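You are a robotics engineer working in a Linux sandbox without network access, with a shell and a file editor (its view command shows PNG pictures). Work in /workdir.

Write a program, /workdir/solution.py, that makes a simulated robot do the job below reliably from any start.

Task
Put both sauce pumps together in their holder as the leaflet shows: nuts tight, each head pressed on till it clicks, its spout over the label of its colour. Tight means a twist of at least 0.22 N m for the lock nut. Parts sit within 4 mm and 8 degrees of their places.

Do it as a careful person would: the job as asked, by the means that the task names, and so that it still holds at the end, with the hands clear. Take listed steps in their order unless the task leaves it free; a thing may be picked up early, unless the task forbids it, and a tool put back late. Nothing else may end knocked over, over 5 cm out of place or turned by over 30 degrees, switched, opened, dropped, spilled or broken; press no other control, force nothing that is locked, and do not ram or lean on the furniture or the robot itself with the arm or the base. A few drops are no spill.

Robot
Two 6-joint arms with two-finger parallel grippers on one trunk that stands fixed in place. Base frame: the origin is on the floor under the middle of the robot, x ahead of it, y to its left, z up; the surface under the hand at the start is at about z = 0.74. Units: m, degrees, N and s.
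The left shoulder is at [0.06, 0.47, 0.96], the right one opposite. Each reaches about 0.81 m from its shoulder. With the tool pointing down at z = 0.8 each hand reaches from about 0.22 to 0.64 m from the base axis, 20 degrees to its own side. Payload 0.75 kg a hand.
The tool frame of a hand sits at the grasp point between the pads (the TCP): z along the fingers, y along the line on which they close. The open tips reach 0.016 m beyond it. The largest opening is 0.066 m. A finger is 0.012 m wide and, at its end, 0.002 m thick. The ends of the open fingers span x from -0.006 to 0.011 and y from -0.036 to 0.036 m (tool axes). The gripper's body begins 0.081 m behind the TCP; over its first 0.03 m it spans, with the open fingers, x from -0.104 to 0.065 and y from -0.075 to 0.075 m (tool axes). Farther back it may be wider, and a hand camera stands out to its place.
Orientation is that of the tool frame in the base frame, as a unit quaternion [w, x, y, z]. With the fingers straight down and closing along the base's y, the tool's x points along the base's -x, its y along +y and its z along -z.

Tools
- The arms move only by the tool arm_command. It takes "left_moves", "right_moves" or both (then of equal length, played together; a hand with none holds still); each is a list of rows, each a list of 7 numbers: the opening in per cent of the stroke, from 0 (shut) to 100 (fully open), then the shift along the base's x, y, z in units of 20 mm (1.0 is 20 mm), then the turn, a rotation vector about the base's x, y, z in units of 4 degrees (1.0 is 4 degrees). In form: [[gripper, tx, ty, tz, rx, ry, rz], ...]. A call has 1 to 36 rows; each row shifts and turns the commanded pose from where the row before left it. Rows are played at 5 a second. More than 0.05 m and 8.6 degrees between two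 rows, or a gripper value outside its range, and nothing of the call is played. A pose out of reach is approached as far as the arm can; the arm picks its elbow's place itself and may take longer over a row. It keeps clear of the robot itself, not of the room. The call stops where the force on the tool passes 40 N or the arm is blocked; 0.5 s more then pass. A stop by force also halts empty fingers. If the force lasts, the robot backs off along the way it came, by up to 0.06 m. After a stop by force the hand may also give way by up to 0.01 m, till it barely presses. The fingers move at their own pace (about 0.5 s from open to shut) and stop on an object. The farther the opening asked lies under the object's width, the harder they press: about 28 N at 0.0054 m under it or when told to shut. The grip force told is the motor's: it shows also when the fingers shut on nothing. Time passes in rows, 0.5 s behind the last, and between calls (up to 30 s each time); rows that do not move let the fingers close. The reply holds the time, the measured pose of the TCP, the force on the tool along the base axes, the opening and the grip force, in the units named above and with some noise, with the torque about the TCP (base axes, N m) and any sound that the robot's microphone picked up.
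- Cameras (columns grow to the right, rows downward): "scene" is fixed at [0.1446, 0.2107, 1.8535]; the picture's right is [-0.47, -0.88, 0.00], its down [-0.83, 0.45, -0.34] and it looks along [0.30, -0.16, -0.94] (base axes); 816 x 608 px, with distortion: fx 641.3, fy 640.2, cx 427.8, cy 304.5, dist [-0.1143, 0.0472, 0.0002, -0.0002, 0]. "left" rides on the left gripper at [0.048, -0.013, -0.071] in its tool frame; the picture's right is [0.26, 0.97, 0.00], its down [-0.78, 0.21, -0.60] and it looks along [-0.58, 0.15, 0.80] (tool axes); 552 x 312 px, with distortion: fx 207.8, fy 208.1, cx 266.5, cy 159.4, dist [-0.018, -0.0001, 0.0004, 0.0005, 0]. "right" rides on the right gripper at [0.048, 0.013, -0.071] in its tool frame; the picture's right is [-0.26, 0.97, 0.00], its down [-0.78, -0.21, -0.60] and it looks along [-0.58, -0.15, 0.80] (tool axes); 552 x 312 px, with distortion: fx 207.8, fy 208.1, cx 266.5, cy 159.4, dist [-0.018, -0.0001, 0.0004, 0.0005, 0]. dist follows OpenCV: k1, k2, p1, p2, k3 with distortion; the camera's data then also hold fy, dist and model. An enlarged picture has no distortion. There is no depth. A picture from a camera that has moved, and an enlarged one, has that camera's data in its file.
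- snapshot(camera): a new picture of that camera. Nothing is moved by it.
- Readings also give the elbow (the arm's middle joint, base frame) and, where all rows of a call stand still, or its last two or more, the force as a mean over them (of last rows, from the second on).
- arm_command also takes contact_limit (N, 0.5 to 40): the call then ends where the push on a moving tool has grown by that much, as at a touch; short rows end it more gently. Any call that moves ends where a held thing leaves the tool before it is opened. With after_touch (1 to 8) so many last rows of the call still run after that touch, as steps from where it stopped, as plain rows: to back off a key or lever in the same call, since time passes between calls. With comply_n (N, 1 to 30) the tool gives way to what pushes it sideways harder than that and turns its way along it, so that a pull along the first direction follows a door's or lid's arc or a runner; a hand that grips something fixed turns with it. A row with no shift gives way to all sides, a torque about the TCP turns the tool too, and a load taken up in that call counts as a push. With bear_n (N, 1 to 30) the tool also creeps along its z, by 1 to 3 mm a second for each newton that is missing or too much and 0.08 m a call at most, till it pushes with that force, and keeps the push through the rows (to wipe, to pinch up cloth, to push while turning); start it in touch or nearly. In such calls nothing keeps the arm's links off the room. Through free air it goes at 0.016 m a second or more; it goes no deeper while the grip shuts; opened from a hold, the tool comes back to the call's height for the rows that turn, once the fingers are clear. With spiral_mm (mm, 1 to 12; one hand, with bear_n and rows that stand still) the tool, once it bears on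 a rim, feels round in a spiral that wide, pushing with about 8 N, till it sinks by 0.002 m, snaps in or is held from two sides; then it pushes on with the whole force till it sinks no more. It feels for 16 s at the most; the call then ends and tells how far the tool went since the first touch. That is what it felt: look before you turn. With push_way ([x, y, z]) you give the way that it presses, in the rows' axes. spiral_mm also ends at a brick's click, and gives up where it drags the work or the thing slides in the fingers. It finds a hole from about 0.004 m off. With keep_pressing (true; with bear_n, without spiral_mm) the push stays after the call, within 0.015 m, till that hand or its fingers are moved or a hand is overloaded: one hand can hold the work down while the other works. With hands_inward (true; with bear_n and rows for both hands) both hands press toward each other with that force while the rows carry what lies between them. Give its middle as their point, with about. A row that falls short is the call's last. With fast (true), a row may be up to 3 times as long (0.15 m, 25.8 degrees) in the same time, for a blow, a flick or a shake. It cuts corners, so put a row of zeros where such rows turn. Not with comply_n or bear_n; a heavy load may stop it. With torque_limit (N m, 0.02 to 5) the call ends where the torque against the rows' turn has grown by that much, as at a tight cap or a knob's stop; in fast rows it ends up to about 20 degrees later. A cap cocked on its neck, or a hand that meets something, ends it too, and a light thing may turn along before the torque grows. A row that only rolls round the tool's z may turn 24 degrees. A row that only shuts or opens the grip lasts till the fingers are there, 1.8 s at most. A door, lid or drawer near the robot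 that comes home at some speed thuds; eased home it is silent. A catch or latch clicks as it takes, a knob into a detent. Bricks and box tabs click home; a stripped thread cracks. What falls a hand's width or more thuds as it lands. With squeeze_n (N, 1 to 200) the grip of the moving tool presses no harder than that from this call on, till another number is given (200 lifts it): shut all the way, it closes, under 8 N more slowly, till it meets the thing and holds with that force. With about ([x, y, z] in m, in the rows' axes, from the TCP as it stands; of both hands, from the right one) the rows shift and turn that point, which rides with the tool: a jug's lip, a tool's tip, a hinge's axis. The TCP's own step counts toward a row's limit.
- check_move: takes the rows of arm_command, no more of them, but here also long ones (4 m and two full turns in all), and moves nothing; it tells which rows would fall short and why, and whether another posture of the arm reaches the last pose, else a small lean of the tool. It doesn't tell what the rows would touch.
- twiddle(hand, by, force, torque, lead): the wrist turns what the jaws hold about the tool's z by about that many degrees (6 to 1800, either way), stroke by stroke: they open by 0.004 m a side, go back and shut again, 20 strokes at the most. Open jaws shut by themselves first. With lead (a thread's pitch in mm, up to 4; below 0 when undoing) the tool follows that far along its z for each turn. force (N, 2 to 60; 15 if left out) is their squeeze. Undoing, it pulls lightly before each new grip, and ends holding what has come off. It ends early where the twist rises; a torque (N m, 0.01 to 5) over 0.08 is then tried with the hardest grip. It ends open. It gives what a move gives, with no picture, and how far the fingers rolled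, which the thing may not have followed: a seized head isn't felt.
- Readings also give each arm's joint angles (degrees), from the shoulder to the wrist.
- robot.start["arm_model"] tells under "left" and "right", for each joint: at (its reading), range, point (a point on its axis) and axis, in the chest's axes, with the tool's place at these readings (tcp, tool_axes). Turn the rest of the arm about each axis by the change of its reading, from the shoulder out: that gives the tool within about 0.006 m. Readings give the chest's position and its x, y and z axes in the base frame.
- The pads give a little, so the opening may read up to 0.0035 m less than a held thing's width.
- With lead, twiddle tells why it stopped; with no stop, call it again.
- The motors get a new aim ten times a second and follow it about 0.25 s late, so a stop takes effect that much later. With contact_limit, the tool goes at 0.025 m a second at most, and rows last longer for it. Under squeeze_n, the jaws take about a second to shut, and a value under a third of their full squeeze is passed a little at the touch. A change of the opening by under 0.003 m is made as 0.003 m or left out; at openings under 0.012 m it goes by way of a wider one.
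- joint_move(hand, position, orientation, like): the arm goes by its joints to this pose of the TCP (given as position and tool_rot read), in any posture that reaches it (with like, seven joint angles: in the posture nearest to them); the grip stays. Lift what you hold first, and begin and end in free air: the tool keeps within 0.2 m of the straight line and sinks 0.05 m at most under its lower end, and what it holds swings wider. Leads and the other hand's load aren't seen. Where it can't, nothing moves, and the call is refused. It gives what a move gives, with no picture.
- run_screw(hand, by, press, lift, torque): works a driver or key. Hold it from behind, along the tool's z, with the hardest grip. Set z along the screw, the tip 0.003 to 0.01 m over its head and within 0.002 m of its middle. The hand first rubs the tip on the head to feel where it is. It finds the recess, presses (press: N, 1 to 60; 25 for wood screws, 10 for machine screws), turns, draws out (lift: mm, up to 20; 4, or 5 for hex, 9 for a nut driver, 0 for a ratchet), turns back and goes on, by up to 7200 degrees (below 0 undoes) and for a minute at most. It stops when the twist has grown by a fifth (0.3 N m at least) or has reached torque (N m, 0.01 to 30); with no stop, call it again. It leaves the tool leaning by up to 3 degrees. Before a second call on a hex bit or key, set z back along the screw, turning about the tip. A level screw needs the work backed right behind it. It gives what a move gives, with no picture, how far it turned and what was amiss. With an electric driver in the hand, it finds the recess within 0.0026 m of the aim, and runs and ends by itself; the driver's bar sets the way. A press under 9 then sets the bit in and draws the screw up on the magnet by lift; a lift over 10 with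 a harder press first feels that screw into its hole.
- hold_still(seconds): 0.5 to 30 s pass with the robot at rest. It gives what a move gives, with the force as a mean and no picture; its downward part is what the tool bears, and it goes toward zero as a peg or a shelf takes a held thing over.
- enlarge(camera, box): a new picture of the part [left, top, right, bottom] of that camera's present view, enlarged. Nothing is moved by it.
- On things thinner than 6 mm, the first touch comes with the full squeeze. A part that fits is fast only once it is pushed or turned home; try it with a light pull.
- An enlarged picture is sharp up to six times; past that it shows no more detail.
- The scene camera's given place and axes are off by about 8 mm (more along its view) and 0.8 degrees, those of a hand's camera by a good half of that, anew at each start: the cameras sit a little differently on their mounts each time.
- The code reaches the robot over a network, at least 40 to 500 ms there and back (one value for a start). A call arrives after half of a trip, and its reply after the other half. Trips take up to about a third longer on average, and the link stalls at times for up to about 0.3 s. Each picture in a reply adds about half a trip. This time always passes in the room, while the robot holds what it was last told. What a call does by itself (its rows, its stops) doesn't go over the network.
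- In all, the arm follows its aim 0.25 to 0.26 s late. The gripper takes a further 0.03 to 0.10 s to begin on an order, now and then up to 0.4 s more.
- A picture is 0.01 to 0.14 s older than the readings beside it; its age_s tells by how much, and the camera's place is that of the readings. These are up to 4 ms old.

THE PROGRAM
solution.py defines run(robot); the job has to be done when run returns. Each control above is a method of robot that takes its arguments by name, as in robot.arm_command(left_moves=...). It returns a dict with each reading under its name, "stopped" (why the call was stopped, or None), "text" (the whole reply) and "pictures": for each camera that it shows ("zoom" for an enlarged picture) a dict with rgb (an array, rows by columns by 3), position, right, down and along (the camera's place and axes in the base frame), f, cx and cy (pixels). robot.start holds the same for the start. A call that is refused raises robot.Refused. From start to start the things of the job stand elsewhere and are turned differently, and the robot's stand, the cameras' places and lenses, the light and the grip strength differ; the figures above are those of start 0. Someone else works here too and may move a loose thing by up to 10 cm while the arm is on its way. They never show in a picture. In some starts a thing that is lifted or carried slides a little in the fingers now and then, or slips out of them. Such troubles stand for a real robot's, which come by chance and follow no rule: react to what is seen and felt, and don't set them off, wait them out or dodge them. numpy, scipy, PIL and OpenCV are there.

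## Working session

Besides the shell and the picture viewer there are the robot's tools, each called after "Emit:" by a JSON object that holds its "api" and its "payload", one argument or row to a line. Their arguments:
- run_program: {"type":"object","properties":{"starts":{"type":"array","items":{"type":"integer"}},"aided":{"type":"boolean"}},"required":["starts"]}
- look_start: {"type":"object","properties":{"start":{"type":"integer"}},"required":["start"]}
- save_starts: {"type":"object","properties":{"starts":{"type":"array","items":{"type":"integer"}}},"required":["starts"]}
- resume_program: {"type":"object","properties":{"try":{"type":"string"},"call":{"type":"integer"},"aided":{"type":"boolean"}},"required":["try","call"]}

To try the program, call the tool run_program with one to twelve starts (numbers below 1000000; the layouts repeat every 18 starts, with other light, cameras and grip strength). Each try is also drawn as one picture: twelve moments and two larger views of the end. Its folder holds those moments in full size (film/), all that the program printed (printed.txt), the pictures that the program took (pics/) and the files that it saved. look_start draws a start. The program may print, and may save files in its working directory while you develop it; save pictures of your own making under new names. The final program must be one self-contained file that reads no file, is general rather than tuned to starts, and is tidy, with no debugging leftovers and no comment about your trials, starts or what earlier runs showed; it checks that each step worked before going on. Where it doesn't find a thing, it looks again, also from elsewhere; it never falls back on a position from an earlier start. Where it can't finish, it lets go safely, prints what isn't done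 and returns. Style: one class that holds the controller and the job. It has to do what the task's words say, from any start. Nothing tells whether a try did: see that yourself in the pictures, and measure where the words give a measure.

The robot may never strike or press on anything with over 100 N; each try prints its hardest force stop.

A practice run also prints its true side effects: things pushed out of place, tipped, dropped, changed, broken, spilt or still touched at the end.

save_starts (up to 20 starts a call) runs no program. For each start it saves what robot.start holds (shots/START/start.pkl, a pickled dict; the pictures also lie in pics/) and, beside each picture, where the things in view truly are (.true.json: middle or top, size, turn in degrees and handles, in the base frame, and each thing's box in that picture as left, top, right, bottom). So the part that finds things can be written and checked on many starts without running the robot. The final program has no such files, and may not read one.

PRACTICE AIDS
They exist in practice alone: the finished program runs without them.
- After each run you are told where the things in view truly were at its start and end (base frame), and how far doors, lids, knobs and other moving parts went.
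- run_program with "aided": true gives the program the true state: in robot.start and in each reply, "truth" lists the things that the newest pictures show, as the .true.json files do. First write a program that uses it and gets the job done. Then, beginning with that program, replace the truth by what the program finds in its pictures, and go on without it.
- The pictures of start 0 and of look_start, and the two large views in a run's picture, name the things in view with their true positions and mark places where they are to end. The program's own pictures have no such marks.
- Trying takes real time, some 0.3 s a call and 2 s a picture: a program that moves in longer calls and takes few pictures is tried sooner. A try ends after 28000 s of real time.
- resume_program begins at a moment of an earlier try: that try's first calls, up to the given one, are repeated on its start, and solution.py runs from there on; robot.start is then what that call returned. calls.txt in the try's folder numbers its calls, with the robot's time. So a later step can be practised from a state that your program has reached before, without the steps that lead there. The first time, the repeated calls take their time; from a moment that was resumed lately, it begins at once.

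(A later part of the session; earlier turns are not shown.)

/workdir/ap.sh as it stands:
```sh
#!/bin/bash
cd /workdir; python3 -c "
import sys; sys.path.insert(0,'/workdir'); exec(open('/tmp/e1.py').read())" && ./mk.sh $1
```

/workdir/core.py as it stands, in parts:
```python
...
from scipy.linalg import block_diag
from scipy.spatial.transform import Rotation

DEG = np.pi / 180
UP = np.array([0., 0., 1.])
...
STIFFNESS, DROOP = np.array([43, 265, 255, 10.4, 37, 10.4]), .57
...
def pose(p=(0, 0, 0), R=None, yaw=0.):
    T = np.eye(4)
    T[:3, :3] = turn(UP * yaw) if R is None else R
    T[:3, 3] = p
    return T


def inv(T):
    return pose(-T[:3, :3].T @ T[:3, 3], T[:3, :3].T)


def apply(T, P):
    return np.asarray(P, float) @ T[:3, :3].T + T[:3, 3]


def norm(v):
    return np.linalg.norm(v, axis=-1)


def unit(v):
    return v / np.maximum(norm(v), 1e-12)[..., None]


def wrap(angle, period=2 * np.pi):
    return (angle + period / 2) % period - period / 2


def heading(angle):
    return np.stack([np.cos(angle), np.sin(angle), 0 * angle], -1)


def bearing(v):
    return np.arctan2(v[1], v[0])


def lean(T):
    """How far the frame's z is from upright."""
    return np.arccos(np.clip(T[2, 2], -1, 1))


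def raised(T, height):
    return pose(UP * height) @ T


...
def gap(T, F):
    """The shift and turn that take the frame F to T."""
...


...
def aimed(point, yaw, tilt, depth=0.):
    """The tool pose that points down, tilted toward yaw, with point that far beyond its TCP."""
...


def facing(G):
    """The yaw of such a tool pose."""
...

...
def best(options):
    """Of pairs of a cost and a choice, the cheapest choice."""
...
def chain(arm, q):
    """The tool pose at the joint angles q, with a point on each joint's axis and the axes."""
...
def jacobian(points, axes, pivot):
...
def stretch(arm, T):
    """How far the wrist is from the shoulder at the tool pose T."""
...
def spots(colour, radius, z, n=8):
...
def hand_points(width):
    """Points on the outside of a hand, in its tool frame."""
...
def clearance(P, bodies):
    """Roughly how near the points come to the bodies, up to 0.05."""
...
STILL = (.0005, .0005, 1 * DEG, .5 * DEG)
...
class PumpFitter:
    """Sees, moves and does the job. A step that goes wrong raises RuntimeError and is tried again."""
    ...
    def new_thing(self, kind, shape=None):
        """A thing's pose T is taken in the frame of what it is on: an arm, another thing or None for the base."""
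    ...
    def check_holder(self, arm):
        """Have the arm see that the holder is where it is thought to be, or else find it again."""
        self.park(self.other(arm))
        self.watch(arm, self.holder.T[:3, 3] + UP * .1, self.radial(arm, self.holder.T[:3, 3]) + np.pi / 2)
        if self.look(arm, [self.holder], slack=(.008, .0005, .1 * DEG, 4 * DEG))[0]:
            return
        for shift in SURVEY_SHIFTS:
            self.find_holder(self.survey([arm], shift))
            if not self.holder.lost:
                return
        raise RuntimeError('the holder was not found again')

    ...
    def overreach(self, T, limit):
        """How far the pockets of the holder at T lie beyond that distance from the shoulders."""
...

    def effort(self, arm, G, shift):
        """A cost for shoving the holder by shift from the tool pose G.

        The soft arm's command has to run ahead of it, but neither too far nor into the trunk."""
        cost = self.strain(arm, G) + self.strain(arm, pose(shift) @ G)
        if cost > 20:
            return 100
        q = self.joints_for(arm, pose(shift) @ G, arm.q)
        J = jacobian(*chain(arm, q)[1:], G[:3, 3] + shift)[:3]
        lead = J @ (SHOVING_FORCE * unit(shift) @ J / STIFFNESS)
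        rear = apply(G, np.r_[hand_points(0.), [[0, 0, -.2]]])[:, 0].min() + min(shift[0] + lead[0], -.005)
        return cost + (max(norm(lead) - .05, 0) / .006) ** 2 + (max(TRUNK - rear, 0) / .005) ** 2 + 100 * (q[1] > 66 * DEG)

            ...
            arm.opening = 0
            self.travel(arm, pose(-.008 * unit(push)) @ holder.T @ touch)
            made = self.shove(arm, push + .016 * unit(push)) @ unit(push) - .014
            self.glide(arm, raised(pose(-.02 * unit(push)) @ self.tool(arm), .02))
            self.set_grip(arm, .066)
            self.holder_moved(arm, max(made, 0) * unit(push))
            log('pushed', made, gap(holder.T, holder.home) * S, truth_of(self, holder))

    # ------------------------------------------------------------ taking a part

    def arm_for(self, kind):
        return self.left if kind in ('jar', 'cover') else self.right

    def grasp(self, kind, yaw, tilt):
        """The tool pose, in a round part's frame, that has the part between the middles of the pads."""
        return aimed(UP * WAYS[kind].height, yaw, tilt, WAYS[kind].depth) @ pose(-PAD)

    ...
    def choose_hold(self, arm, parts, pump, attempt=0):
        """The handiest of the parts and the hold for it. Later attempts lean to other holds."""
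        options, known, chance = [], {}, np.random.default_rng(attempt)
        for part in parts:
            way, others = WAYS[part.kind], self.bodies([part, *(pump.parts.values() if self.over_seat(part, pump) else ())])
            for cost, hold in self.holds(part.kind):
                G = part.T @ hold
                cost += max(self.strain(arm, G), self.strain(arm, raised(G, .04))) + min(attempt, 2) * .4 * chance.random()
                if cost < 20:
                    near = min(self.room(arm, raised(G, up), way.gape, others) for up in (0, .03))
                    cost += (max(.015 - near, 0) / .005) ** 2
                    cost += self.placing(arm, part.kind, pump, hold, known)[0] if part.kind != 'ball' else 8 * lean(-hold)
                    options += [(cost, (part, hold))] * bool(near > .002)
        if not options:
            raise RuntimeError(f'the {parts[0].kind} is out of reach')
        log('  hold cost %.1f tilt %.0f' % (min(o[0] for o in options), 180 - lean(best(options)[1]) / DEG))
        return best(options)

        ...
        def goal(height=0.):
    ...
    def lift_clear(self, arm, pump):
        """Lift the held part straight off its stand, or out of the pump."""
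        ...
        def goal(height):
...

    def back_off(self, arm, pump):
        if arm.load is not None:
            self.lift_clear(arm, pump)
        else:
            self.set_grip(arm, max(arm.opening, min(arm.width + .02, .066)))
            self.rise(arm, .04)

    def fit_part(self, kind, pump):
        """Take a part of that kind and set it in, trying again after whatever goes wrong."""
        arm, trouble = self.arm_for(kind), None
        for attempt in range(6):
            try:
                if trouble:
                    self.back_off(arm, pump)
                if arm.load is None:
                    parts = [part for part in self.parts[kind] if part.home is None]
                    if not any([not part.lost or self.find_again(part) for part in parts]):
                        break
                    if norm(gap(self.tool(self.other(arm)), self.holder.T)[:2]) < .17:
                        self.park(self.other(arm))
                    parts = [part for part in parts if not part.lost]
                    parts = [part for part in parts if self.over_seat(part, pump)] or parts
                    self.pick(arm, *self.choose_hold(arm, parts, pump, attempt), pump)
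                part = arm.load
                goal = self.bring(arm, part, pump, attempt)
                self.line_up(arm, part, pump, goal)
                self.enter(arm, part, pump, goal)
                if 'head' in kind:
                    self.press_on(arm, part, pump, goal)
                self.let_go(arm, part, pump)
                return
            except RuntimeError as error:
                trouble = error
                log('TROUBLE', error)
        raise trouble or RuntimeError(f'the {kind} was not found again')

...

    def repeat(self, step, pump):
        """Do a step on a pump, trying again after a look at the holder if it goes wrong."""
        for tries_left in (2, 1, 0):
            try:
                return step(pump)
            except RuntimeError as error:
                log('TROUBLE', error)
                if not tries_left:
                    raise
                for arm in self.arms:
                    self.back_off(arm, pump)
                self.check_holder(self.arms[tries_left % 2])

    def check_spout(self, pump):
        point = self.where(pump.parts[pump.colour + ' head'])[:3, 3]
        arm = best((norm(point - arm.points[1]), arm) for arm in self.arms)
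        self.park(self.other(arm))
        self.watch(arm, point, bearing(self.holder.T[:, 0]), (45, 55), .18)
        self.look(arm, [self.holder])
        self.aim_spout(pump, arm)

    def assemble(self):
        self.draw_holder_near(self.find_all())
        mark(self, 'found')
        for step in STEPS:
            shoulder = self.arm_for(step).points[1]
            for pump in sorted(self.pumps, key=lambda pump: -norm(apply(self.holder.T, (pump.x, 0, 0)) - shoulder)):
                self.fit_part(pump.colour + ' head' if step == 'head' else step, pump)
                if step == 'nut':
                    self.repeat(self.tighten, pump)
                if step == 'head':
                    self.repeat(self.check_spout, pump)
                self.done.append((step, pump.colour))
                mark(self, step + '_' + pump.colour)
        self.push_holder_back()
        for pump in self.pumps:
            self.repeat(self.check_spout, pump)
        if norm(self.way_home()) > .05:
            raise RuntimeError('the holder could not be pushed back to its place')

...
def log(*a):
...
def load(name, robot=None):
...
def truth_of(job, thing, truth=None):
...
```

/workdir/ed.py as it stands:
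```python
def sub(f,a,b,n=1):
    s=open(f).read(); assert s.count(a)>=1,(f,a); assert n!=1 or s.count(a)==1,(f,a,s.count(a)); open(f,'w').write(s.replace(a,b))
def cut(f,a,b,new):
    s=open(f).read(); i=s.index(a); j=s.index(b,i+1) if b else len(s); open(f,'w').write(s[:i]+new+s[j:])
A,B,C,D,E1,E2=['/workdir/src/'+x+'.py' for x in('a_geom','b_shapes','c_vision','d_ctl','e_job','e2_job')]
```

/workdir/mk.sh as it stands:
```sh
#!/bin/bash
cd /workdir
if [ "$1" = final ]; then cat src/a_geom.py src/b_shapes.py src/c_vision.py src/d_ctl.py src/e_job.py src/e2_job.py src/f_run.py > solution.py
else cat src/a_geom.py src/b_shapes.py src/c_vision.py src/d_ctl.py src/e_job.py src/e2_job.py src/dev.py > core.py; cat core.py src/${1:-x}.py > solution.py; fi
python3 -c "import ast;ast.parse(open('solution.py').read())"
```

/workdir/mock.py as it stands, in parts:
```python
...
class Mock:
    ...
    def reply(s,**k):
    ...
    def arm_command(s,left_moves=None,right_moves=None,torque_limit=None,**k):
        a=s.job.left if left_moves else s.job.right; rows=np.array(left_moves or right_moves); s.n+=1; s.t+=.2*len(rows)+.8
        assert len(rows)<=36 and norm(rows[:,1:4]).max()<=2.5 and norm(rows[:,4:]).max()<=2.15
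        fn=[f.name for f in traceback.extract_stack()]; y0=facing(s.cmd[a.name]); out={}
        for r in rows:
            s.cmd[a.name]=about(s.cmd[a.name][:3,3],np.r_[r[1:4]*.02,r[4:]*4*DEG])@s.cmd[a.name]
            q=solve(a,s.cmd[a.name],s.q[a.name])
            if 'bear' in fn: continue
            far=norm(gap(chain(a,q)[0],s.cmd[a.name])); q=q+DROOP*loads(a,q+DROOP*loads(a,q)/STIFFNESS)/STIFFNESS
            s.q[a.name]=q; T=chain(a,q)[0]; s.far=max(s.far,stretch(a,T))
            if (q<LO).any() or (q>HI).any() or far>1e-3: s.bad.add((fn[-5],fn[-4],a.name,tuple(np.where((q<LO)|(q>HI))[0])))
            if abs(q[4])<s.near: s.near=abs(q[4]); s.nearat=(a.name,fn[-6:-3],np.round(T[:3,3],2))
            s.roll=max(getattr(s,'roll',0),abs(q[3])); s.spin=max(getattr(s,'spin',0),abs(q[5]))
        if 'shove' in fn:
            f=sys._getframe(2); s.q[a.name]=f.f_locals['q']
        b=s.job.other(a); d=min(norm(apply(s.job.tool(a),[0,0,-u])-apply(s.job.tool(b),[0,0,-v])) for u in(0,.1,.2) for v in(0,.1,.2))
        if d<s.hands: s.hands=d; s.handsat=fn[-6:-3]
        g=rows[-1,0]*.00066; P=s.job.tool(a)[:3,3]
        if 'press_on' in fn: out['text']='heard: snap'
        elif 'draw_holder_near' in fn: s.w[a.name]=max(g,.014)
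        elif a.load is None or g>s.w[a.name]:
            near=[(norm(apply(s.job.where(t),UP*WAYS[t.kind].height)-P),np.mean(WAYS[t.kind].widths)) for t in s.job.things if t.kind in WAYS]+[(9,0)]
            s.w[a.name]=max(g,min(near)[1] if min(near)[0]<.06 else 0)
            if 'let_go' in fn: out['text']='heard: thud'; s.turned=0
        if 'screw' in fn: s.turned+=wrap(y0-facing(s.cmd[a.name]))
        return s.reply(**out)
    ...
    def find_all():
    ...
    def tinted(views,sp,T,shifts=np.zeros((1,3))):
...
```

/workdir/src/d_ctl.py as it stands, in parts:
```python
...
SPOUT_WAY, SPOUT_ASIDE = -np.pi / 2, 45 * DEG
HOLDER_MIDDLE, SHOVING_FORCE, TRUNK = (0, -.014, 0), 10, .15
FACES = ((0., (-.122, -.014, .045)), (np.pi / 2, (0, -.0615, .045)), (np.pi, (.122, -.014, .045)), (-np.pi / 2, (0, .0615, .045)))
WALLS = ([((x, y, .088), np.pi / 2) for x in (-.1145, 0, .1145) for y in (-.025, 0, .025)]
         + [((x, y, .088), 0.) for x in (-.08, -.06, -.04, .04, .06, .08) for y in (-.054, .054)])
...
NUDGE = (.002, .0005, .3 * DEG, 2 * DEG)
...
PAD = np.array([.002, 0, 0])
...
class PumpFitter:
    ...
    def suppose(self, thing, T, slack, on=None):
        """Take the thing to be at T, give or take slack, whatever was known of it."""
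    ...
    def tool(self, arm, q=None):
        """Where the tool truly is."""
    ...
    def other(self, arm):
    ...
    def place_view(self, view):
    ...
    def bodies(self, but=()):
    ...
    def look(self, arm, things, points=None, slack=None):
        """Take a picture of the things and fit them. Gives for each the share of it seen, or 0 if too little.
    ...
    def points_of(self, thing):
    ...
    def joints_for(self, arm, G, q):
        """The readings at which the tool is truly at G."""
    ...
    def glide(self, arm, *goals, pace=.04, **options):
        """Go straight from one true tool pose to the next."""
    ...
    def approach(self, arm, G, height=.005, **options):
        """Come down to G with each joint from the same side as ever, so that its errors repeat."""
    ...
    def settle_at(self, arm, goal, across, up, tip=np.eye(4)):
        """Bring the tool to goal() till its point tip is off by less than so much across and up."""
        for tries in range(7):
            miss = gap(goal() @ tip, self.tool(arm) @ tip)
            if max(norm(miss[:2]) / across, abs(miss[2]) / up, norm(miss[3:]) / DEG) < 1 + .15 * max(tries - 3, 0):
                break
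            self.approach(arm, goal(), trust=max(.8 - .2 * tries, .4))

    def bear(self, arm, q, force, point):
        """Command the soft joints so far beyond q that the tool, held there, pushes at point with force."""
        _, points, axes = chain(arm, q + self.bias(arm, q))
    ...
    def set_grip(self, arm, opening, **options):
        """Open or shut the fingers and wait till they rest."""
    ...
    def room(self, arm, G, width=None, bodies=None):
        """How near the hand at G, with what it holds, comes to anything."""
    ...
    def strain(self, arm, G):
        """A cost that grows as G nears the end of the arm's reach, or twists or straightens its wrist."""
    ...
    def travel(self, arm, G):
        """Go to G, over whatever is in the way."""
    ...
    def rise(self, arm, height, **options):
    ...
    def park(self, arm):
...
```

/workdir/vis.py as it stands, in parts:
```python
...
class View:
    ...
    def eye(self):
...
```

```bash
cd /workdir && grep -n -B14 -A40 "slipped out" runs/032_start209/log.txt | cut -c1-200 | head -90; cat runs/032_start209/printed.txt | tail -20
```

```text
612-   look 723 r red head 0.90 n97 s0.5 [ 0.1  0.3 -0.3 -0.5 -0.4 -0.6] 
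613-   look 731 r nut none  T[-4 -122 0 y-88 t0 z0.874]
614-   look 731 r red head 0.89 n72 s1.0 [ 1.   0.4 -1.  -0.2 -0.2 -0. ] 
615-  spout error -0.4 
616-== mark head_red call 731 t 1672 07:11:31 cpu 76 rss 266
617-  hold cost 1.8 tilt 30
618-      moved yellow head (0.73, 3.4)
619-   look 733 r yellow head 0.86 n120 s4.2 [ 1.6 -1.6 -0.2  0.6  0.6  0. ] 
620-      colour 0.94
621-   look 735 r yellow head 0.83 n118 s2.0 [-0.1  0.4  0.1  0.2  0.1 -0. ] 
622-      colour 0.94
623-  shut 0.0362 33.3 [-0.49  0.3  -0.62  0.08 -0.12 -0.27]
624-   look 740 r yellow head 0.84 n88 s0.8 [-0.2  0.1  0.6  0.5  0.2  0.3] 
625-STOP 742 stopped in row 9 (right hand): the held thing left the tool; the commanded pose is now the measured one ['heard: thud'] 0.0659 0.0
626:TROUBLE the yellow head slipped out of the fingers
627-yellow head [0.85 0.77 0.89 0.76 0.82] colour 0.97 score 0.83 [ 453.25 -410.08  738.14] False
628-yellow head [0.86 0.77 0.91 0.79 0.85] colour 0.97 score 0.85 [ 451.09 -407.27  740.08] False
629-yellow head [0.85 0.76 0.87 0.78 0.84] colour 0.97 score 0.83 [ 455.42 -413.31  735.91] False
630-yellow head [0.   0.   0.48 0.61] colour 0.53 score 0.27 [ 434.43 -399.73  745.09] True
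631-  hold cost 1.5 tilt 30
632-   look 764 r yellow head 0.55 n122 s3.7  
633-      colour 0.94
634-TROUBLE the yellow head is not where it was
635-yellow head [0.83 0.77 0.86 0.89 0.88] colour 0.97 score 0.87 [ 453.08 -410.11  736.32] False
636-yellow head [0.85 0.77 0.88 0.9  0.74 0.87] colour 0.96 score 0.87 [ 451.6  -408.36  737.48] False
637-yellow head [0.81 0.75 0.87 0.9  0.87] colour 0.97 score 0.86 [ 454.9  -412.6   735.34] False
638-yellow head [0.81 0.77 0.87 0.89 0.75 0.87] colour 0.96 score 0.86 [ 453.55 -408.7   736.63] False
639-yellow head [0.85 0.77 0.87 0.9  0.88] colour 0.97 score 0.87 [ 451.09 -409.72  737.16] False
640-  hold cost 2.0 tilt 30
641-   look 785 r yellow head 0.58 n124 s3.9  
642-      colour 0.94
643-TROUBLE the yellow head is not where it was
644-yellow head [0.87 0.85 0.72 0.9  0.87] colour 0.97 score 0.87 [ 452.44 -409.82  736.72] False
645-yellow head [0.87 0.86 0.73 0.9  0.76 0.86] colour 0.96 score 0.87 [ 451.02 -408.11  738.05] False
646-yellow head [0.87 0.83 0.72 0.89 0.87] colour 0.97 score 0.87 [ 454.22 -412.13  736.33] False
647-yellow head [0.88 0.85 0.72 0.9  0.87] colour 0.97 score 0.88 [ 450.35 -409.31  737.96] False
648-yellow head [0.86 0.72 0.84 0.9  0.87] colour 0.97 score 0.87 [ 451.4  -410.91  737.52] False
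649-  hold cost 1.8 tilt 30
650-   look 806 r yellow head 0.65 n123 s4.0 [ 3.7 -2.7 -4.1 -0.   0.   0.2] 
651-      colour 0.94
652-   look 808 r yellow head 0.65 n111 s1.5 [ 0.4 -0.2 -0.5 -0.   0.   0.1] 
653-      colour 0.94
654-STOP 810 stopped in row 10 (right hand): the force on the tool passed its limit at 42 N (the readings are from after the stop); the commanded pose is now the measured one [] 0.0659 0.056
655-STOP 813 stopped in row 11 (right hand): the force on the tool passed its limit at 42 N (the readings are from after the stop); the commanded pose is now the measured one [] 0.0659 0.056
656-STOP 815 stopped in row 12 (right hand): the force on the tool passed its limit at 40 N (the readings are from after the stop); the commanded pose is now the measured one [] 0.0659 0.056
657-  shut 0.0362 33.0 [ 5.8   1.55 11.1   0.41 -1.7  -0.45]
658-      moved yellow head (0.64, 3.3)
659-   look 819 r yellow head 0.65 n89 s1.6 [ 3.4  3.  -0.2  0.3 -0.1 -3.1] 
660-      moved yellow head (0.67, 0.7)
661-   look 822 r yellow head 0.72 n86 s0.7 [-0.3  0.2 -0.1  0.2  0.9 -1.9] 
662-   look 822 r nut 1.00 n13 s0.2 [-0.4  0.1 -0.   0.  -0.  -0.1] T[2 -2 0 y-88 t0 z0.874]
663-   look 822 r plunger 0.93 n26 s0.7 [-0.4 -0.3  0.2  0.2 -0.2 -0. ] T[3 -2 0 y-24 t0 z0.856]
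664-   look 823 l nut 0.83 n53 s1.6 [ 0.2 -0.8 -0.1 -0.1 -0.1  0. ] T[2 -1 0 y-88 t0 z0.874]
665-   look 823 l plunger 0.89 n26 s1.0 [ 0.   0.  -0.5 -0.2  0.1 -0. ] T[3 -1 1 y-24 t0 z0.856]
666-   look 823 l yellow head 0.69 n91 s2.0 [ 0.3 -0.4  0.6  0.2 -0.6 -0.7] 
Stopped because the yellow head could not be seen. Not done: head of the yellow pump.
```

```bash
cd /workdir && mkdir -p old/src_032 && cp src/* old/src_032/ && cat > /tmp/e1.py <<'EOF'
from ed import *
sub(E1, "slack=(.008, .0005, .1 * DEG, 4 * DEG))[0]:", "slack=(.008, .0005, .1 * DEG, 4 * DEG))[0] > .8:")
cut(D, "HOLDER_MIDDLE, SHOVING_FORCE", "WALLS =", '''HOLDER_MIDDLE, TRUNK = (0, -.014, 0), .15
DRAGGING_FORCE, PUSHING_FORCE = 9, 15
SIDES = ((0., (-.122, 0, .045), .04), (np.pi / 2, (0, -.0615, .045), .09),
         (np.pi, (.122, 0, .045), .04), (-np.pi / 2, (0, .0615, .045), .09))
''')
sub(D, '''            self.approach(arm, goal(), trust=max(.8 - .2 * tries, .4))
''', '''            self.approach(arm, goal(), trust=max(.8 - .2 * tries, .4))
            if self.stop:
                raise RuntimeError(f'the {arm.name} hand met something')
''')
cut(E2, "    def effort(self", "    # ------------------------------------------------------------ taking a part", '''    def effort(self, arm, G, shift, force):
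        """A cost for shoving by shift from the tool pose G with that force.

        The soft arm's command has to run ahead of it, but neither too far nor into the trunk."""
        cost = self.strain(arm, G) + self.strain(arm, pose(shift) @ G)
        if cost > 20:
            return 100
        q = self.joints_for(arm, pose(shift) @ G, arm.q)
        J = jacobian(*chain(arm, q)[1:], G[:3, 3] + shift)[:3]
        lead = J @ (force * unit(shift) @ J / STIFFNESS)
        rear = apply(G, np.r_[hand_points(0.), [[0, 0, -.2]]])[:, 0].min() + min(shift[0] + lead[0], -.005)
        return cost + (max(norm(lead) - .05, 0) / .006) ** 2 + (max(TRUNK - rear, 0) / .005) ** 2 + 100 * (q[1] > 66 * DEG)

    def shove(self, arms, shift, lift=0.):
        """Move the hands, and the holder with them, by shift with just the force that this takes.

        Lifting a gripped wall a little takes weight off the holder's foot. Gives the shift made."""
        starts, way = [self.tool(arm) for arm in arms], unit(shift)
        made, pushes, lifts = np.zeros((len(arms), 3)), np.full(len(arms), 2.), np.full(len(arms), 1000 * lift)
        for _ in range(45):
            ahead = min(min(made @ way) + .01, norm(shift))
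            for arm, start, push, up in zip(arms, starts, pushes, lifts):
                G = pose(ahead * way + lift * UP) @ start
                self.bear(arm, self.joints_for(arm, G, arm.q), push * way + up * UP, G[:3, 3])
                log('   shove %.1f %.1f' % (push, up), gap(self.tool(arm), start) * S, self.reply[arm.name + '_force'], arm.lag / DEG)
                if self.stop:
                    break
            made = np.array([(self.tool(arm) - start)[:3, 3] for arm, start in zip(arms, starts)])
            pushes += 80 * (ahead - made @ way)
            lifts = np.clip(lifts + 400 * (lift - made[:, 2]), 0, 4000 * lift)
            if min(made @ way) > norm(shift) - .005 or pushes.max() > 20 or self.stop:
                break
        for arm in arms:
            self.bear(arm, self.joints_for(arm, raised(self.tool(arm), -lift), arm.q), np.zeros(3), self.tool(arm)[:3, 3])
        return made.mean(0) * [1, 1, 0]

    def holder_moved(self, eye, shift):
        self.suppose(self.holder, pose(shift) @ self.holder.T, (.008, .0003, .03 * DEG, 5 * DEG))
        self.check_holder(eye)

    def way_home(self, shift=0.):
        """The shift that would take the holder back to where it stood, after a further shift."""
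        return (apply(self.holder.home, HOLDER_MIDDLE) - apply(self.holder.T, HOLDER_MIDDLE) - shift) * [1, 1, 0]

    def plan_drag(self, taken):
        """The least shift that brings the pockets within reach, keeps clear of the points taken and is easy to undo."""
        holder, steps = self.holder, np.arange(-.136, .137, .008)
        sideways = heading(wrap(bearing(holder.T[:, 0]), np.pi / 2) + np.pi / 2)
        least = min(.012, clearance(taken, [(holder.shape, holder.T)])) - .001
        room_behind = max(self.points_of(holder)[:, 0].min() - .26, .001)

        def cost(shift):
            return (norm(shift) + 5 * self.overreach(pose(shift) @ holder.T, .675)
                    + 3 * max(abs(self.way_home(shift) @ sideways) - .03, 0))
        return next(shift for shift in sorted(np.stack(np.meshgrid(steps, steps, [0.]), -1).reshape(-1, 3), key=cost)
                    if shift[0] > -room_behind and all(clearance(taken - s * shift, [(holder.shape, holder.T)]) > least
                                                       for s in (.5, 1)))

    def drag(self, shift, tired):
        """Take the holder by a wall and pull it by shift, if may be not with the tired arm. Gives the arm used."""
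        holder, options = self.holder, []
        for arm, (point, along), tilt in product(self.arms, WALLS, np.array([25, 35, 45]) * DEG):
            for hold in (aimed(point, yaw, tilt, .004) for yaw in (along, along + np.pi)):
                G, lever_arm = holder.T @ hold, holder.T[:3, :3] @ point
                cost = self.strain(arm, raised(G, .03)) + self.effort(arm, G, shift, DRAGGING_FORCE) + tilt + 3 * (arm is tired)
                cost += (np.cross(lever_arm, unit(shift))[2] / .015) ** 2 - 20 * lever_arm @ unit(shift)
                cost += 100 * (self.room(arm, pose(shift) @ G, .05, self.bodies([holder])) < .015)
                options.append((cost, (arm, hold)))
        arm, hold = best(options)
        log('drag', shift * 1000, arm.name, hold[:3, 3] * 1000, min(o[0] for o in options))
        self.park(self.other(arm))
        arm.opening = .05
        self.travel(arm, raised(holder.T @ hold, .04))
        self.look(arm, [holder])
        self.glide(arm, raised(holder.T @ hold, .006))
        self.settle_at(arm, lambda: holder.T @ hold, .002, .004)
        self.set_grip(arm, 0, squeeze_n=200)
        made = self.shove([arm], shift, lift=.004) if .01 < arm.width < .03 else np.zeros(3)
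        self.set_grip(arm, .05)
        self.rise(arm, .06)
        self.holder_moved(self.other(arm), made)
        log('dragged', made * 1000, gap(holder.T, holder.home) * S, truth_of(self, holder), self.overreach(holder.T, .6))
        return arm

    def draw_holder_near(self, views):
        """Pull the holder no farther than it takes for both arms to reach both pockets."""
        steps, arm = np.arange(-.3, .3, .006), None
        grid = np.stack(np.meshgrid(steps, steps, [.006]), -1).reshape(-1, 3) + self.holder.T[:3, 3]
        trays = grid[tinted([self.place_view(view) for view in views], spots('blue', 0, 0, 1), np.eye(4), grid) > .35]
        taken = np.concatenate([trays, *(self.points_of(thing) for thing in self.things if thing is not self.holder)])
        for _ in range(4):
            shift = self.plan_drag(taken) if self.overreach(self.holder.T, .692) else np.zeros(3)
            if norm(shift) < .01:
                break
            arm = self.drag(shift, arm)
        if self.overreach(self.holder.T, .715):
            raise RuntimeError('the holder could not be brought within reach')

    def touches(self, arm, point, push, force):
        """The best tool poses for pushing with shut fingers at a point of the holder's side, after their costs."""
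        options, others = [], self.bodies([self.holder])
        for swerve, tilt in product(np.arange(-60, 61, 15) * DEG, np.arange(20, 61, 10) * DEG):
            G = aimed(point - .008 * unit(push), bearing(push) + swerve, tilt, .0183) @ pose(-PAD)
            if self.room(arm, G, 0.) > .002 and self.room(arm, G, 0., others) > .012:
                options.append((self.effort(arm, G, push, force) + swerve ** 2 + tilt, (arm, G)))
        return sorted(options, key=lambda option: option[0])[:20]

    def plan_push(self, shift):
        """The push that best makes up for shift, and the one or two arms for it, each with its tool pose.

        The fingertips slide on the holder's sides, so it can only be pushed square to one of them."""
        T, options = self.holder.T, [(100, None)]
        for inward, middle, span in SIDES:
            way = T[:3, :3] @ heading(inward)
            push = way * (way @ shift)
            for arms in ([self.left], [self.right], self.arms) if way @ shift > .015 else ():
                aside = np.cross(UP, way) * span * (len(arms) - 1)
                for team in product(*(self.touches(arm, apply(T, middle) + arm.side * aside, push, PUSHING_FORCE / len(arms))
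                                      for arm in arms)):
                    costs, touches = zip(*team)
                    hands = [apply(G, hand_points(0.)) for _, G in touches]
                    if len(arms) == 1 or cdist(*hands).min() > .04:
                        options.append((np.mean(costs) + (norm(shift - push) / .03) ** 2, (push, touches)))
        if best(options):  # log
            log('  touch', best(options)[0] * 1000, min(o[0] for o in options), [(a.name, G[:3, 3] * 1000, round(facing(G) / DEG), round(180 - lean(G) / DEG)) for a, G in best(options)[1]])
        return best(options)

    def push_holder_back(self):
        """Push the holder with shut fingers till it stands near where it stood."""
        for _ in range(4):
            log('push back', self.way_home() * 1000)
            plan = norm(self.way_home()) > .043 and self.plan_push(self.way_home())
            if not plan:
                return
            push, touches = plan
            way, arms, planned = unit(push), [arm for arm, _ in touches], self.holder.T
            for arm in arms:
                self.check_holder(arm)
            for arm, G in touches:
                arm.opening = 0
                self.travel(arm, pose(-.008 * way) @ self.holder.T @ inv(planned) @ G)
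            made = self.shove(arms, push + .016 * way) @ way - .014
            self.suppose(self.holder, pose(max(made, 0) * way) @ self.holder.T, NUDGE)
            for arm in arms:
                self.glide(arm, raised(pose(-.02 * way) @ self.tool(arm), .02))
                self.park(arm)
                self.set_grip(arm, .066)
            self.holder_moved(arms[0], np.zeros(3))
            log('pushed', made, gap(self.holder.T, self.holder.home) * S, truth_of(self, self.holder))

''')
sub(A, "from scipy.spatial.transform import Rotation", "from scipy.spatial.distance import cdist\nfrom scipy.spatial.transform import Rotation")
sub(E2, "options += [(cost, (part, hold))] * bool(near > .002)", "options += [(cost, (part, hold))] * bool(near > .002 and cost < 100)")
cut(E2, "    def back_off(self", "    def fit_part", '''    def back_off(self, arm):
        """Open the empty hand and take it up and clear."""
        self.set_grip(arm, max(arm.opening, min(arm.width + .02, .066)))
        self.rise(arm, .04)

''')
sub(E2, '''                if trouble:
                    self.back_off(arm, pump)
                if arm.load is None:
''', '''                if trouble and arm.load is not None:
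                    self.lift_clear(arm, pump)
                elif trouble:
                    self.back_off(arm)
                if arm.load is None:
''')
cut(E2, "    def repeat(self", "    def check_spout", '''    def repeat(self, step, *arguments):
        """Do a step, trying again after a look at the holder if it goes wrong."""
        for tries_left in (2, 1, 0):
            try:
                return step(*arguments)
            except RuntimeError as error:
                log('TROUBLE', error)
                if not tries_left:
                    raise
                for arm in self.arms:
                    self.back_off(arm)
                self.check_holder(self.arms[tries_left % 2])

''')
sub(E2, "self.draw_holder_near(self.find_all())", "self.repeat(self.draw_holder_near, self.find_all())")
sub(E2, "        self.push_holder_back()\n", "        self.repeat(self.push_holder_back)\n")
sub(E2, '''                self.set_grip(arm, max(arm.opening, min(arm.width + .02, .066)))
                self.rise(arm, .04)
                self.park(arm)
''', '''                self.back_off(arm)
                self.park(arm)
''')
EOF
./ap.sh pb && sed -i "s/elif 'draw_holder_near' in fn/elif 'drag' in fn/; s/f=sys._getframe(2); s.q\[a.name\]=f.f_locals\['q'\]/f=sys._getframe(2); s.q[a.name]=f.f_locals['q']/" mock.py && timeout 560 python3 mock.py 1 3 4 11 12 15 17 2>&1 | grep -v "tighten\|turn head"
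```

```text
layout 1
   drag [-120.  -16.    0.] left [ 0.   27.29 91.28] 1.6615818333379178
   dragged [-118.95  -15.86    0.  ] [-118.95  -15.86    0.      0.      0.      0.  ]  0.07578243384226657
   push back [118.95  15.86   0.  ]
     touch [104.35 -31.9    0.  ] 9.673509203121654 [('left', array([303.98,  81.35, 800.3 ]), -17, 40)]
   push back [12.69 48.35  0.  ]
     touch [14.6  47.76  0.  ] 2.7467682841727523 [('right', array([ 445.49, -108.56,  800.3 ]), 73, 40)]
   push back [-2.5  -1.33  0.  ]
Both pumps are put together.
   t 1634 calls 470 cpu 31 stretch 0.598 minpitch 17 hands 0.196 ('left', ['pick', 'settle_at', 'approach'], array([0.4 , 0.34, 0.77])) roll 79 spin 150 
layout 3
   drag [-32. -16.   0.] right [-114.5    -1.69   91.63] 0.5329088414180658
   dragged [-32. -16.   0.] [-32. -16.   0.   0.   0.   0.]  0.08348566149903047
   push back [32. 16.  0.]
Both pumps are put together.
   t 1542 calls 442 cpu 25 stretch 0.598 minpitch 17 hands 0.156 ('left', ['pick', 'settle_at', 'approach'], array([0.37, 0.33, 0.77])) roll 83 spin 152 
layout 4
   drag [-40. -16.   0.] right [-0.   -2.83 90.83] 2.0225514569612413
   dragged [-37.14 -14.86   0.  ] [-37.14 -14.86   0.     0.     0.     0.  ]  0.07518879571247705
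   push back [37.14 14.86  0.  ]
Both pumps are put together.
   t 1531 calls 438 cpu 26 stretch 0.598 minpitch 17 hands 0.195 ('right', ['pick', 'settle_at', 'approach'], array([ 0.49, -0.27,  0.76])) roll 87 spin 145 
layout 11
   drag [-104.  -32.    0.] right [ 42.83 -54.    90.83] 3.564794054284638
   dragged [-104.  -32.    0.] [-104.  -32.    0.    0.    0.    0.]  0.07394786780235063
   push back [104.  32.   0.]
     touch [-0.99 28.33  0.  ] 37.14958199372777 [('right', array([ 427.22, -101.95,  800.3 ]), 77, 40)]
   push back [104.91   6.02   0.  ]
     touch [104.99   3.67   0.  ] 36.98877178388319 [('left', array([339.78,  60.98, 795.88]), 2, 60)]
   push back [-1.03  2.32  0.  ]
Both pumps are put together.
   t 1646 calls 471 cpu 29 stretch 0.604 minpitch 18 hands 0.155 ('right', ['pick', 'settle_at', 'approach'], array([ 0.37, -0.4 ,  0.77])) roll 85 spin 138 
layout 12
   drag [-72. -24.   0.] right [-114.5    -2.29   91.28] 1.5927142109126022
   dragged [-72. -24.   0.] [-72. -24.   0.   0.   0.   0.]  0.08606912029969571
   push back [72. 24.  0.]
     touch [69.01 30.72  0.  ] 32.083104212970156 [('right', array([275.24,   5.51, 800.3 ]), 54, 40)]
   push back [ 2.57 -6.91  0.  ]
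Both pumps are put together.
   t 1634 calls 473 cpu 25 stretch 0.598 minpitch 10 hands 0.153 ('right', ['repeat', 'push_holder_back', 'glide'], array([0.35, 0.04, 0.81])) roll 91 spin 163 
layout 15
   drag [-56. -24.   0.] right [-41.69  54.    91.63] 0.08723361486319381
   dragged [-55.15 -23.64   0.  ] [-55.15 -23.64   0.     0.     0.     0.  ]  0.07512042635783867
   push back [55.15 23.64  0.  ]
     touch [52.09 -5.47  0.  ] 5.638499674205035 [('left', array([347.36, 140.62, 801.85]), -21, 30), ('right', array([327.52, -47.49, 800.3 ]), 39, 40)]
   push back [ 1.07 29.32  0.  ]
Both pumps are put together.
   t 1663 calls 475 cpu 26 stretch 0.598 minpitch 11 hands 0.156 ('right', ['repeat', 'push_holder_back', 'glide'], array([ 0.39, -0.05,  0.81])) roll 90 spin 149 
layout 17
   drag [-88. -48.   0.] right [-114.5   -27.29   91.28] 1.1729347699421742
   dragged [-87.79 -47.89   0.  ] [-87.79 -47.89   0.     0.     0.     0.  ]  0.07470686105353885
   push back [87.79 47.89  0.  ]
     touch [-4.02 38.24  0.  ] 32.14228965178842 [('left', array([295.13, -12.29, 795.88]), 36, 60), ('right', array([487.71,   0.49, 795.88]), -264, 60)]
   push back [91.55 12.08  0.  ]
     touch [91.81  9.65  0.  ] 45.23745851780963 [('left', array([249.01,  98.34, 801.85]), -9, 30)]
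   push back [-2.24  2.23  0.  ]
Both pumps are put together.
   t 1772 calls 523 cpu 32 stretch 0.603 minpitch 17 hands 0.144 ('left', ['pick', 'settle_at', 'approach'], array([0.4 , 0.34, 0.77])) roll 81 spin 152 {('travel', 'glide', 'left', (np.int64(1),))}
```

```bash
cd /workdir && cat > t1.py <<'EOF'
import core
from core import *
core.log=print
class R: pass
H={1:(499.18,73.89,73,-120,-16),11:(528.98,69.94,-88,-104,-32),12:(472.02,90.67,24,-72,-24),15:(469.15,64.82,84,-56,-24),17:(477.18,122.85,6,-88,-48)}
for n,(x,y,yaw,dx,dy) in H.items():
    r=R(); r.start=pickle.load(open('shots/%d/start.pkl'%n,'rb')); job=PumpFitter(r)
    job.holder=job.new_thing('holder'); job.holder.home=pose((x/1e3,y/1e3,.74),yaw=yaw*DEG)
    job.suppose(job.holder,pose((dx/1e3,dy/1e3,0))@job.holder.home,NUDGE)
    for kind,px in (('red head',-.06),('yellow head',.06)):
        job.suppose(job.new_thing(kind), job.holder.T @ pose((px, 0, .204), yaw=-np.pi / 2), STILL, job.holder)
        job.suppose(job.new_thing('cover'), job.holder.T @ pose((px, 0, .113)), STILL, job.holder)
    T=job.holder.T; shift=job.way_home(); print('layout',n,shift*1000)
    for inward,middle,span in SIDES:
        way=T[:3,:3]@heading(inward); push=way*(way@shift)
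        if way@shift>.04:
            for arm in job.arms:
                P=apply(T,middle)+arm.side*span*np.cross(UP,way)
                o=job.touches(arm,P,push,7.5)
                print(' ',arm.name,P*1000,[(round(c,1),round(wrap(facing(G))/DEG),round(180-lean(G)/DEG)) for c,(a,G) in o[:8]])
                if o:
                    G=o[0][1][1]; print('     strain',job.strain(arm,G),job.strain(arm,pose(push)@G),'stretch',stretch(arm,pose(push)@G),'rear',apply(G,np.r_[hand_points(0.),[[0,0,-.2]]])[:,0].min())
EOF
python3 t1.py
```

```text
layout 1 [120.  16.   0.]
  left [305.26 -47.08 785.  ] [(np.float64(56.6), 13, 60), (np.float64(100.5), 73, 30), (np.float64(100.6), 58, 30), (np.float64(100.7), 73, 40), (np.float64(100.8), 58, 40), (np.float64(100.8), 88, 40), (np.float64(100.9), 73, 50), (np.float64(100.9), 58, 50)]
     strain 2.566458663359716 2.02414537624521 stretch 0.5281806357763119 rear 0.1196859375672103
  right [381.76 -70.47 785.  ] [(np.float64(0.8), 73, 30), (np.float64(1.3), 88, 30), (np.float64(1.5), 88, 40), (np.float64(2.4), 73, 40), (np.float64(2.5), 103, 40), (np.float64(2.7), 103, 50), (np.float64(2.9), 103, 60), (np.float64(4.1), 118, 40)]
     strain 0.1408132436876926 0.11659279269940764 stretch 0.4534403835506751 rear 0.2734762826766889
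  left [346.68 161.94 785.  ] [(np.float64(1.0), -17, 30), (np.float64(1.6), -2, 30), (np.float64(1.8), -2, 40), (np.float64(3.0), 13, 40), (np.float64(3.2), 13, 50), (np.float64(3.2), -32, 30), (np.float64(3.4), 13, 60), (np.float64(5.5), 28, 60)]
     strain 0.2699298176460763 0.16924142741771242 stretch 0.4165475516266859 rear 0.20515834974501376
  right [294.05 -10.2  785.  ] [(np.float64(5.0), -2, 30), (np.float64(6.6), -2, 40), (np.float64(9.8), -17, 30), (np.float64(17.2), 13, 40), (np.float64(20.1), -32, 30), (np.float64(26.4), -17, 40), (np.float64(27.1), 28, 40), (np.float64(39.7), -32, 40)]
     strain 1.3770356351559059 0.8705846863763291 stretch 0.48842421585912504 rear 0.16679824759788658
layout 11 [104.  32.   0.]
  left [360.38 125.74 785.  ] [(np.float64(3.6), 17, 60), (np.float64(6.0), 32, 60), (np.float64(11.3), 47, 60), (np.float64(17.9), 2, 60), (np.float64(100.9), -13, 50), (np.float64(101.1), -13, 60), (np.float64(101.1), -28, 50), (np.float64(101.3), -28, 60)]
     strain 1.4773524967162015 1.0215116512770104 stretch 0.4562029610914481 rear 0.17254507400278066
  right [366.66 -54.15 785.  ] [(np.float64(3.7), -13, 60), (np.float64(4.1), 2, 60), (np.float64(6.2), -28, 60), (np.float64(9.5), 17, 50), (np.float64(101.1), 17, 60), (np.float64(101.1), 32, 50), (np.float64(101.3), 32, 60), (np.float64(101.5), 47, 50)]
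     strain 1.5018392656658817 1.0765058789361708 stretch 0.5154615647438834 rear 0.1754297416450855
layout 12 [72. 24.  0.]
  left [272.3   53.59 785.  ] [(np.float64(15.8), 9, 30), (np.float64(36.9), 24, 30), (np.float64(50.0), -6, 40), (np.float64(59.7), 9, 40), (np.float64(83.4), -21, 40), (np.float64(91.2), 24, 40), (np.float64(91.6), 39, 40), (np.float64(101.0), 54, 40)]
     strain 1.838893759533475 1.2726937036164767 stretch 0.4393660739936932 rear 0.13763926467320245
  right [304.84 -19.49 785.  ] [(np.float64(0.8), 39, 30), (np.float64(1.3), 24, 30), (np.float64(3.2), 9, 40), (np.float64(3.9), -6, 40), (np.float64(7.2), 39, 40), (np.float64(8.6), 24, 40), (np.float64(20.7), 9, 50), (np.float64(21.2), 69, 40)]
     strain 0.15162255089689514 0.09574903285976004 stretch 0.467317508198595 rear 0.15935762473148365
layout 15 [56. 24.  0.]
  left [361.39 136.76 785.  ] [(np.float64(1.0), -21, 30), (np.float64(1.5), -6, 30), (np.float64(1.7), -6, 40), (np.float64(2.4), 9, 30), (np.float64(2.6), 9, 40), (np.float64(2.8), 9, 50), (np.float64(3.0), 9, 60), (np.float64(4.3), 24, 40)]
     strain 0.2179894454698035 0.15531846955555964 stretch 0.38780172438815197 rear 0.21727673495910224
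  right [342.58 -42.26 785.  ] [(np.float64(1.5), 24, 40), (np.float64(1.8), 9, 30), (np.float64(2.0), 9, 40), (np.float64(2.2), 9, 50), (np.float64(3.0), -6, 40), (np.float64(3.2), -6, 50), (np.float64(3.2), -6, 30), (np.float64(5.3), -21, 50)]
     strain 0.32174905318224506 0.23034522784525346 stretch 0.4180655866775598 rear 0.17869649184723524
layout 17 [88. 48.  0.]
  left [263.67 101.88 785.  ] [(np.float64(25.2), 6, 30), (np.float64(30.3), -9, 30), (np.float64(79.5), 6, 40), (np.float64(89.1), -9, 40), (np.float64(101.1), -9, 60), (np.float64(101.1), -24, 50), (np.float64(101.3), -39, 40), (np.float64(101.3), -24, 60)]
     strain 1.511462169120595 0.9850783349690561 stretch 0.41259572667380795 rear 0.13145367624277077
  right [272.03  22.32 785.  ] [(np.float64(14.4), 6, 30), (np.float64(31.9), 21, 30), (np.float64(53.5), 6, 40), (np.float64(57.2), 51, 40), (np.float64(66.2), -9, 40), (np.float64(86.4), 36, 40), (np.float64(86.5), 21, 40), (np.float64(101.1), 36, 50)]
     strain 1.154954723457757 0.8370257903953748 stretch 0.52543013687769 rear 0.139815953304183
```

```bash
cd /workdir; cat src/probe.py; ls runs/030_start0; cut -c1-260 runs/030_start0/log.txt | head -70; grep -h "text" runs/03*/log.txt | cut -c1-250 | sort | uniq | head
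```

```text
def run(robot):
    job = begin(robot, None)
    arm = job.right
    for tilt in (30, 45, 60, 75):
        for yaw in (-20, 0, 25):
            for y in (-.1, 0, .1):
                G = aimed((.38, y, .80), yaw * DEG, tilt * DEG)
                F = chain(arm, arm.q)[0]
                step = gap(G, F)
                rows = [[100, *(step[:3] / .02).tolist(), *(step[3:] / (4 * DEG)).tolist()]] + [[100, -.5, 0, 0, 0, 0, 0]] * 22
                r = robot.check_move(right_moves=rows)
                log(tilt, yaw, y, r['text'][:700].replace('\n', ' | '))
calls.txt
film
film.png
log.txt
pics
printed.txt
solution.py
30 -20 -0.1 right hand would fall short: row 15, 16, 17, 18, 19, 20, 21, 22, 23 (row 15: the arm would meet the robot's body; short by 0.004 m and 0.0 degrees; no clear posture reaches the last pose from here)
30 -20 0 right hand would fall short: row 15, 16, 17, 18, 19, 20, 21, 22, 23 (row 15: the arm would meet the robot's body; short by 0.004 m and 0.0 degrees; no clear posture reaches the last pose from here)
30 -20 0.1 right hand would fall short: row 1, 2, 3, 4, 5, 6, 7, 8, 9, 10, 11, 12, 13, 14, 15, 16, 17, 18, 19, 20, 21, 22, 23 (row 1: the arm would meet the other arm; short by 0.182 m and 15.0 degrees; no clear posture reaches the last pose from here)
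30 0 -0.1 right hand would fall short: row 17, 18, 19, 20, 21, 22, 23 (row 17: the arm would meet the robot's body; short by 0.008 m and 0.0 degrees; no clear posture reaches the last pose from here)
30 0 0 right hand would fall short: row 17, 18, 19, 20, 21, 22, 23 (row 17: the arm would meet the robot's body; short by 0.007 m and 0.0 degrees; no clear posture reaches the last pose from here)
30 0 0.1 right hand would fall short: row 1, 2, 3, 4, 5, 6, 7, 8, 9, 10, 11, 12, 13, 14, 15, 16, 17, 18, 19, 20, 21, 22, 23 (row 1: the arm would meet the other arm; short by 0.148 m and 10.0 degrees; no clear posture reaches the last pose from here)
30 25 -0.1 right hand would fall short: row 15, 16, 17, 18, 19, 20, 21, 22, 23 (row 15: the arm would meet the robot's body; short by 0.007 m and 0.0 degrees; no clear posture reaches the last pose from here)
30 25 0 right hand would fall short: row 15, 16, 17, 18, 19, 20, 21, 22, 23 (row 15: the arm would meet the robot's body; short by 0.006 m and 0.0 degrees; no clear posture reaches the last pose from here)
30 25 0.1 right hand would fall short: row 1, 2, 3, 4, 5, 6, 7, 8, 9, 10, 11, 15, 16, 17, 18, 19, 20, 21, 22, 23 (row 1: the arm would meet the other arm; short by 0.108 m and 9.0 degrees; no clear posture reaches the last pose from here)
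45 -20 -0.1 right hand would fall short: row 12, 13, 14, 15, 16, 17, 18, 19, 20, 21, 22, 23 (row 12: the arm would meet the robot's body; short by 0.005 m and 0.0 degrees; no clear posture reaches the last pose from here)
45 -20 0 right hand would fall short: row 12, 13, 14, 15, 16, 17, 18, 19, 20, 21, 22, 23 (row 12: the arm would meet the robot's body; short by 0.005 m and 0.0 degrees; no clear posture reaches the last pose from here)
45 -20 0.1 right hand would fall short: row 1, 2, 3, 4, 5, 6, 7, 8, 9, 10, 11, 12, 13, 14, 15, 16, 17, 18, 19, 20, 21, 22, 23 (row 1: the arm would meet the other arm; short by 0.167 m and 18.0 degrees; no clear posture reaches the last pose from here)
45 0 -0.1 right hand would fall short: row 11, 12, 13, 14, 15, 16, 17, 18, 19, 20, 21, 22, 23 (row 11: the arm would meet the robot's body; short by 0.004 m and 0.0 degrees; no clear posture reaches the last pose from here)
45 0 0 right hand would fall short: row 11, 12, 13, 14, 15, 16, 17, 18, 19, 20, 21, 22, 23 (row 11: the arm would meet the robot's body; short by 0.004 m and 0.0 degrees; no clear posture reaches the last pose from here)
45 0 0.1 right hand would fall short: row 12, 13, 14, 15, 16, 17, 18, 19, 20, 21, 22, 23 (row 12: the arm would meet the robot's body; short by 0.012 m and 0.0 degrees; no clear posture reaches the last pose from here)
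45 25 -0.1 right hand would fall short: row 12, 13, 14, 15, 16, 17, 18, 19, 20, 21, 22, 23 (row 12: the arm would meet the robot's body; short by 0.011 m and 0.0 degrees; no clear posture reaches the last pose from here)
45 25 0 right hand would fall short: row 12, 13, 14, 15, 16, 17, 18, 19, 20, 21, 22, 23 (row 12: the arm would meet the robot's body; short by 0.011 m and 0.0 degrees; no clear posture reaches the last pose from here)
45 25 0.1 right hand would fall short: row 12, 13, 14, 15, 16, 17, 18, 19, 20, 21, 22, 23 (row 12: the arm would meet the robot's body; short by 0.01 m and 0.0 degrees; no clear posture reaches the last pose from here)
60 -20 -0.1 right hand would fall short: row 11, 12, 13, 14, 15, 16, 17, 18, 19, 20, 21, 22, 23 (row 11: the arm would meet the robot's body; short by 0.007 m and 0.0 degrees; no clear posture reaches the last pose from here)
60 -20 0 right hand would fall short: row 11, 12, 13, 14, 15, 16, 17, 18, 19, 20, 21, 22, 23 (row 11: the arm would meet the robot's body; short by 0.007 m and 0.0 degrees; no clear posture reaches the last pose from here)
60 -20 0.1 right hand would fall short: row 1, 2, 3, 4, 5, 6, 7, 8, 9, 10, 11, 12, 13, 14, 15, 16, 17, 18, 19, 20, 21, 22, 23 (row 1: joint 2 at its end (1 is at the shoulder); short by 0.057 m and 7.0 degrees; no clear posture reaches the last pose from here)
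60 0 -0.1 right hand would fall short: row 11, 12, 13, 14, 15, 16, 17, 18, 19, 20, 21, 22, 23 (row 11: the arm would meet the robot's body; short by 0.005 m and 0.0 degrees; no clear posture reaches the last pose from here)
60 0 0 right hand would fall short: row 11, 12, 13, 14, 15, 16, 17, 18, 19, 20, 21, 22, 23 (row 11: the arm would meet the robot's body; short by 0.005 m and 0.0 degrees; no clear posture reaches the last pose from here)
60 0 0.1 right hand would fall short: row 11, 12, 13, 14, 15, 16, 17, 18, 19, 20, 21, 22, 23 (row 11: the arm would meet the robot's body; short by 0.005 m and 0.0 degrees; no clear posture reaches the last pose from here)
60 25 -0.1 right hand would fall short: row 11, 12, 13, 14, 15, 16, 17, 18, 19, 20, 21, 22, 23 (row 11: the arm would meet the robot's body; short by 0.009 m and 0.0 degrees; no clear posture reaches the last pose from here)
60 25 0 right hand would fall short: row 11, 12, 13, 14, 15, 16, 17, 18, 19, 20, 21, 22, 23 (row 11: the arm would meet the robot's body; short by 0.009 m and 0.0 degrees; no clear posture reaches the last pose from here)
60 25 0.1 right hand would fall short: row 11, 12, 13, 14, 15, 16, 17, 18, 19, 20, 21, 22, 23 (row 11: the arm would meet the robot's body; short by 0.008 m and 0.0 degrees; no clear posture reaches the last pose from here)
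75 -20 -0.1 right hand would fall short: row 2, 3, 4, 5, 6, 7, 8, 9, 10, 11, 12, 13, 14, 15, 16, 17, 18, 19, 20, 21, 22, 23 (row 2: the arm would meet the robot's body; short by 0.01 m and 0.0 degrees; no clear posture reaches the last pose from here)
75 -20 0 right hand would fall short: row 2, 3, 4, 5, 6, 7, 8, 9, 10, 11, 12, 13, 14, 15, 16, 17, 18, 19, 20, 21, 22, 23 (row 2: the arm would meet the robot's body; short by 0.01 m and 0.0 degrees; no clear posture reaches the last pose from here)
75 -20 0.1 right hand would fall short: row 1, 2, 3, 4, 5, 6, 7, 8, 9, 10, 11, 12, 13, 14, 15, 16, 17, 18, 19, 20, 21, 22, 23 (row 1: joint 2 at its end (1 is at the shoulder); short by 0.066 m and 11.0 degrees; no clear posture reaches the last pose from here
75 0 -0.1 right hand would fall short: row 1, 2, 3, 4, 5, 6, 7, 8, 9, 10, 11, 12, 13, 14, 15, 16, 17, 18, 19, 20, 21, 22, 23 (row 1: the arm would meet the robot's body; short by 0.005 m and 1.0 degrees; no clear posture reaches the last pose from here)
75 0 0 right hand would fall short: row 1, 2, 3, 4, 5, 6, 7, 8, 9, 10, 11, 12, 13, 14, 15, 16, 17, 18, 19, 20, 21, 22, 23 (row 1: the arm would meet the robot's body; short by 0.007 m and 1.0 degrees; no clear posture reaches the last pose from here)
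75 0 0.1 right hand would fall short: row 1, 2, 3, 4, 5, 6, 7, 8, 9, 10, 11, 12, 13, 14, 15, 16, 17, 18, 19, 20, 21, 22, 23 (row 1: joint 2 at its end (1 is at the shoulder); short by 0.016 m and 3.0 degrees; no clear posture reaches the last pose from here)
75 25 -0.1 right hand would fall short: row 4, 5, 6, 7, 8, 9, 10, 11, 12, 13, 14, 15, 16, 17, 18, 19, 20, 21, 22, 23 (row 4: the arm would meet the robot's body; short by 0.006 m and 0.0 degrees; no clear posture reaches the last pose from here)
75 25 0 right hand would fall short: row 4, 5, 6, 7, 8, 9, 10, 11, 12, 13, 14, 15, 16, 17, 18, 19, 20, 21, 22, 23 (row 4: the arm would meet the robot's body; short by 0.012 m and 0.0 degrees; no clear posture reaches the last pose from here)
75 25 0.1 right hand would fall short: row 3, 4, 5, 6, 7, 8, 9, 10, 11, 12, 13, 14, 15, 16, 17, 18, 19, 20, 21, 22, 23 (row 3: the arm would meet the robot's body; short by 0.006 m and 0.0 degrees; no clear posture reaches the last pose from here)
```

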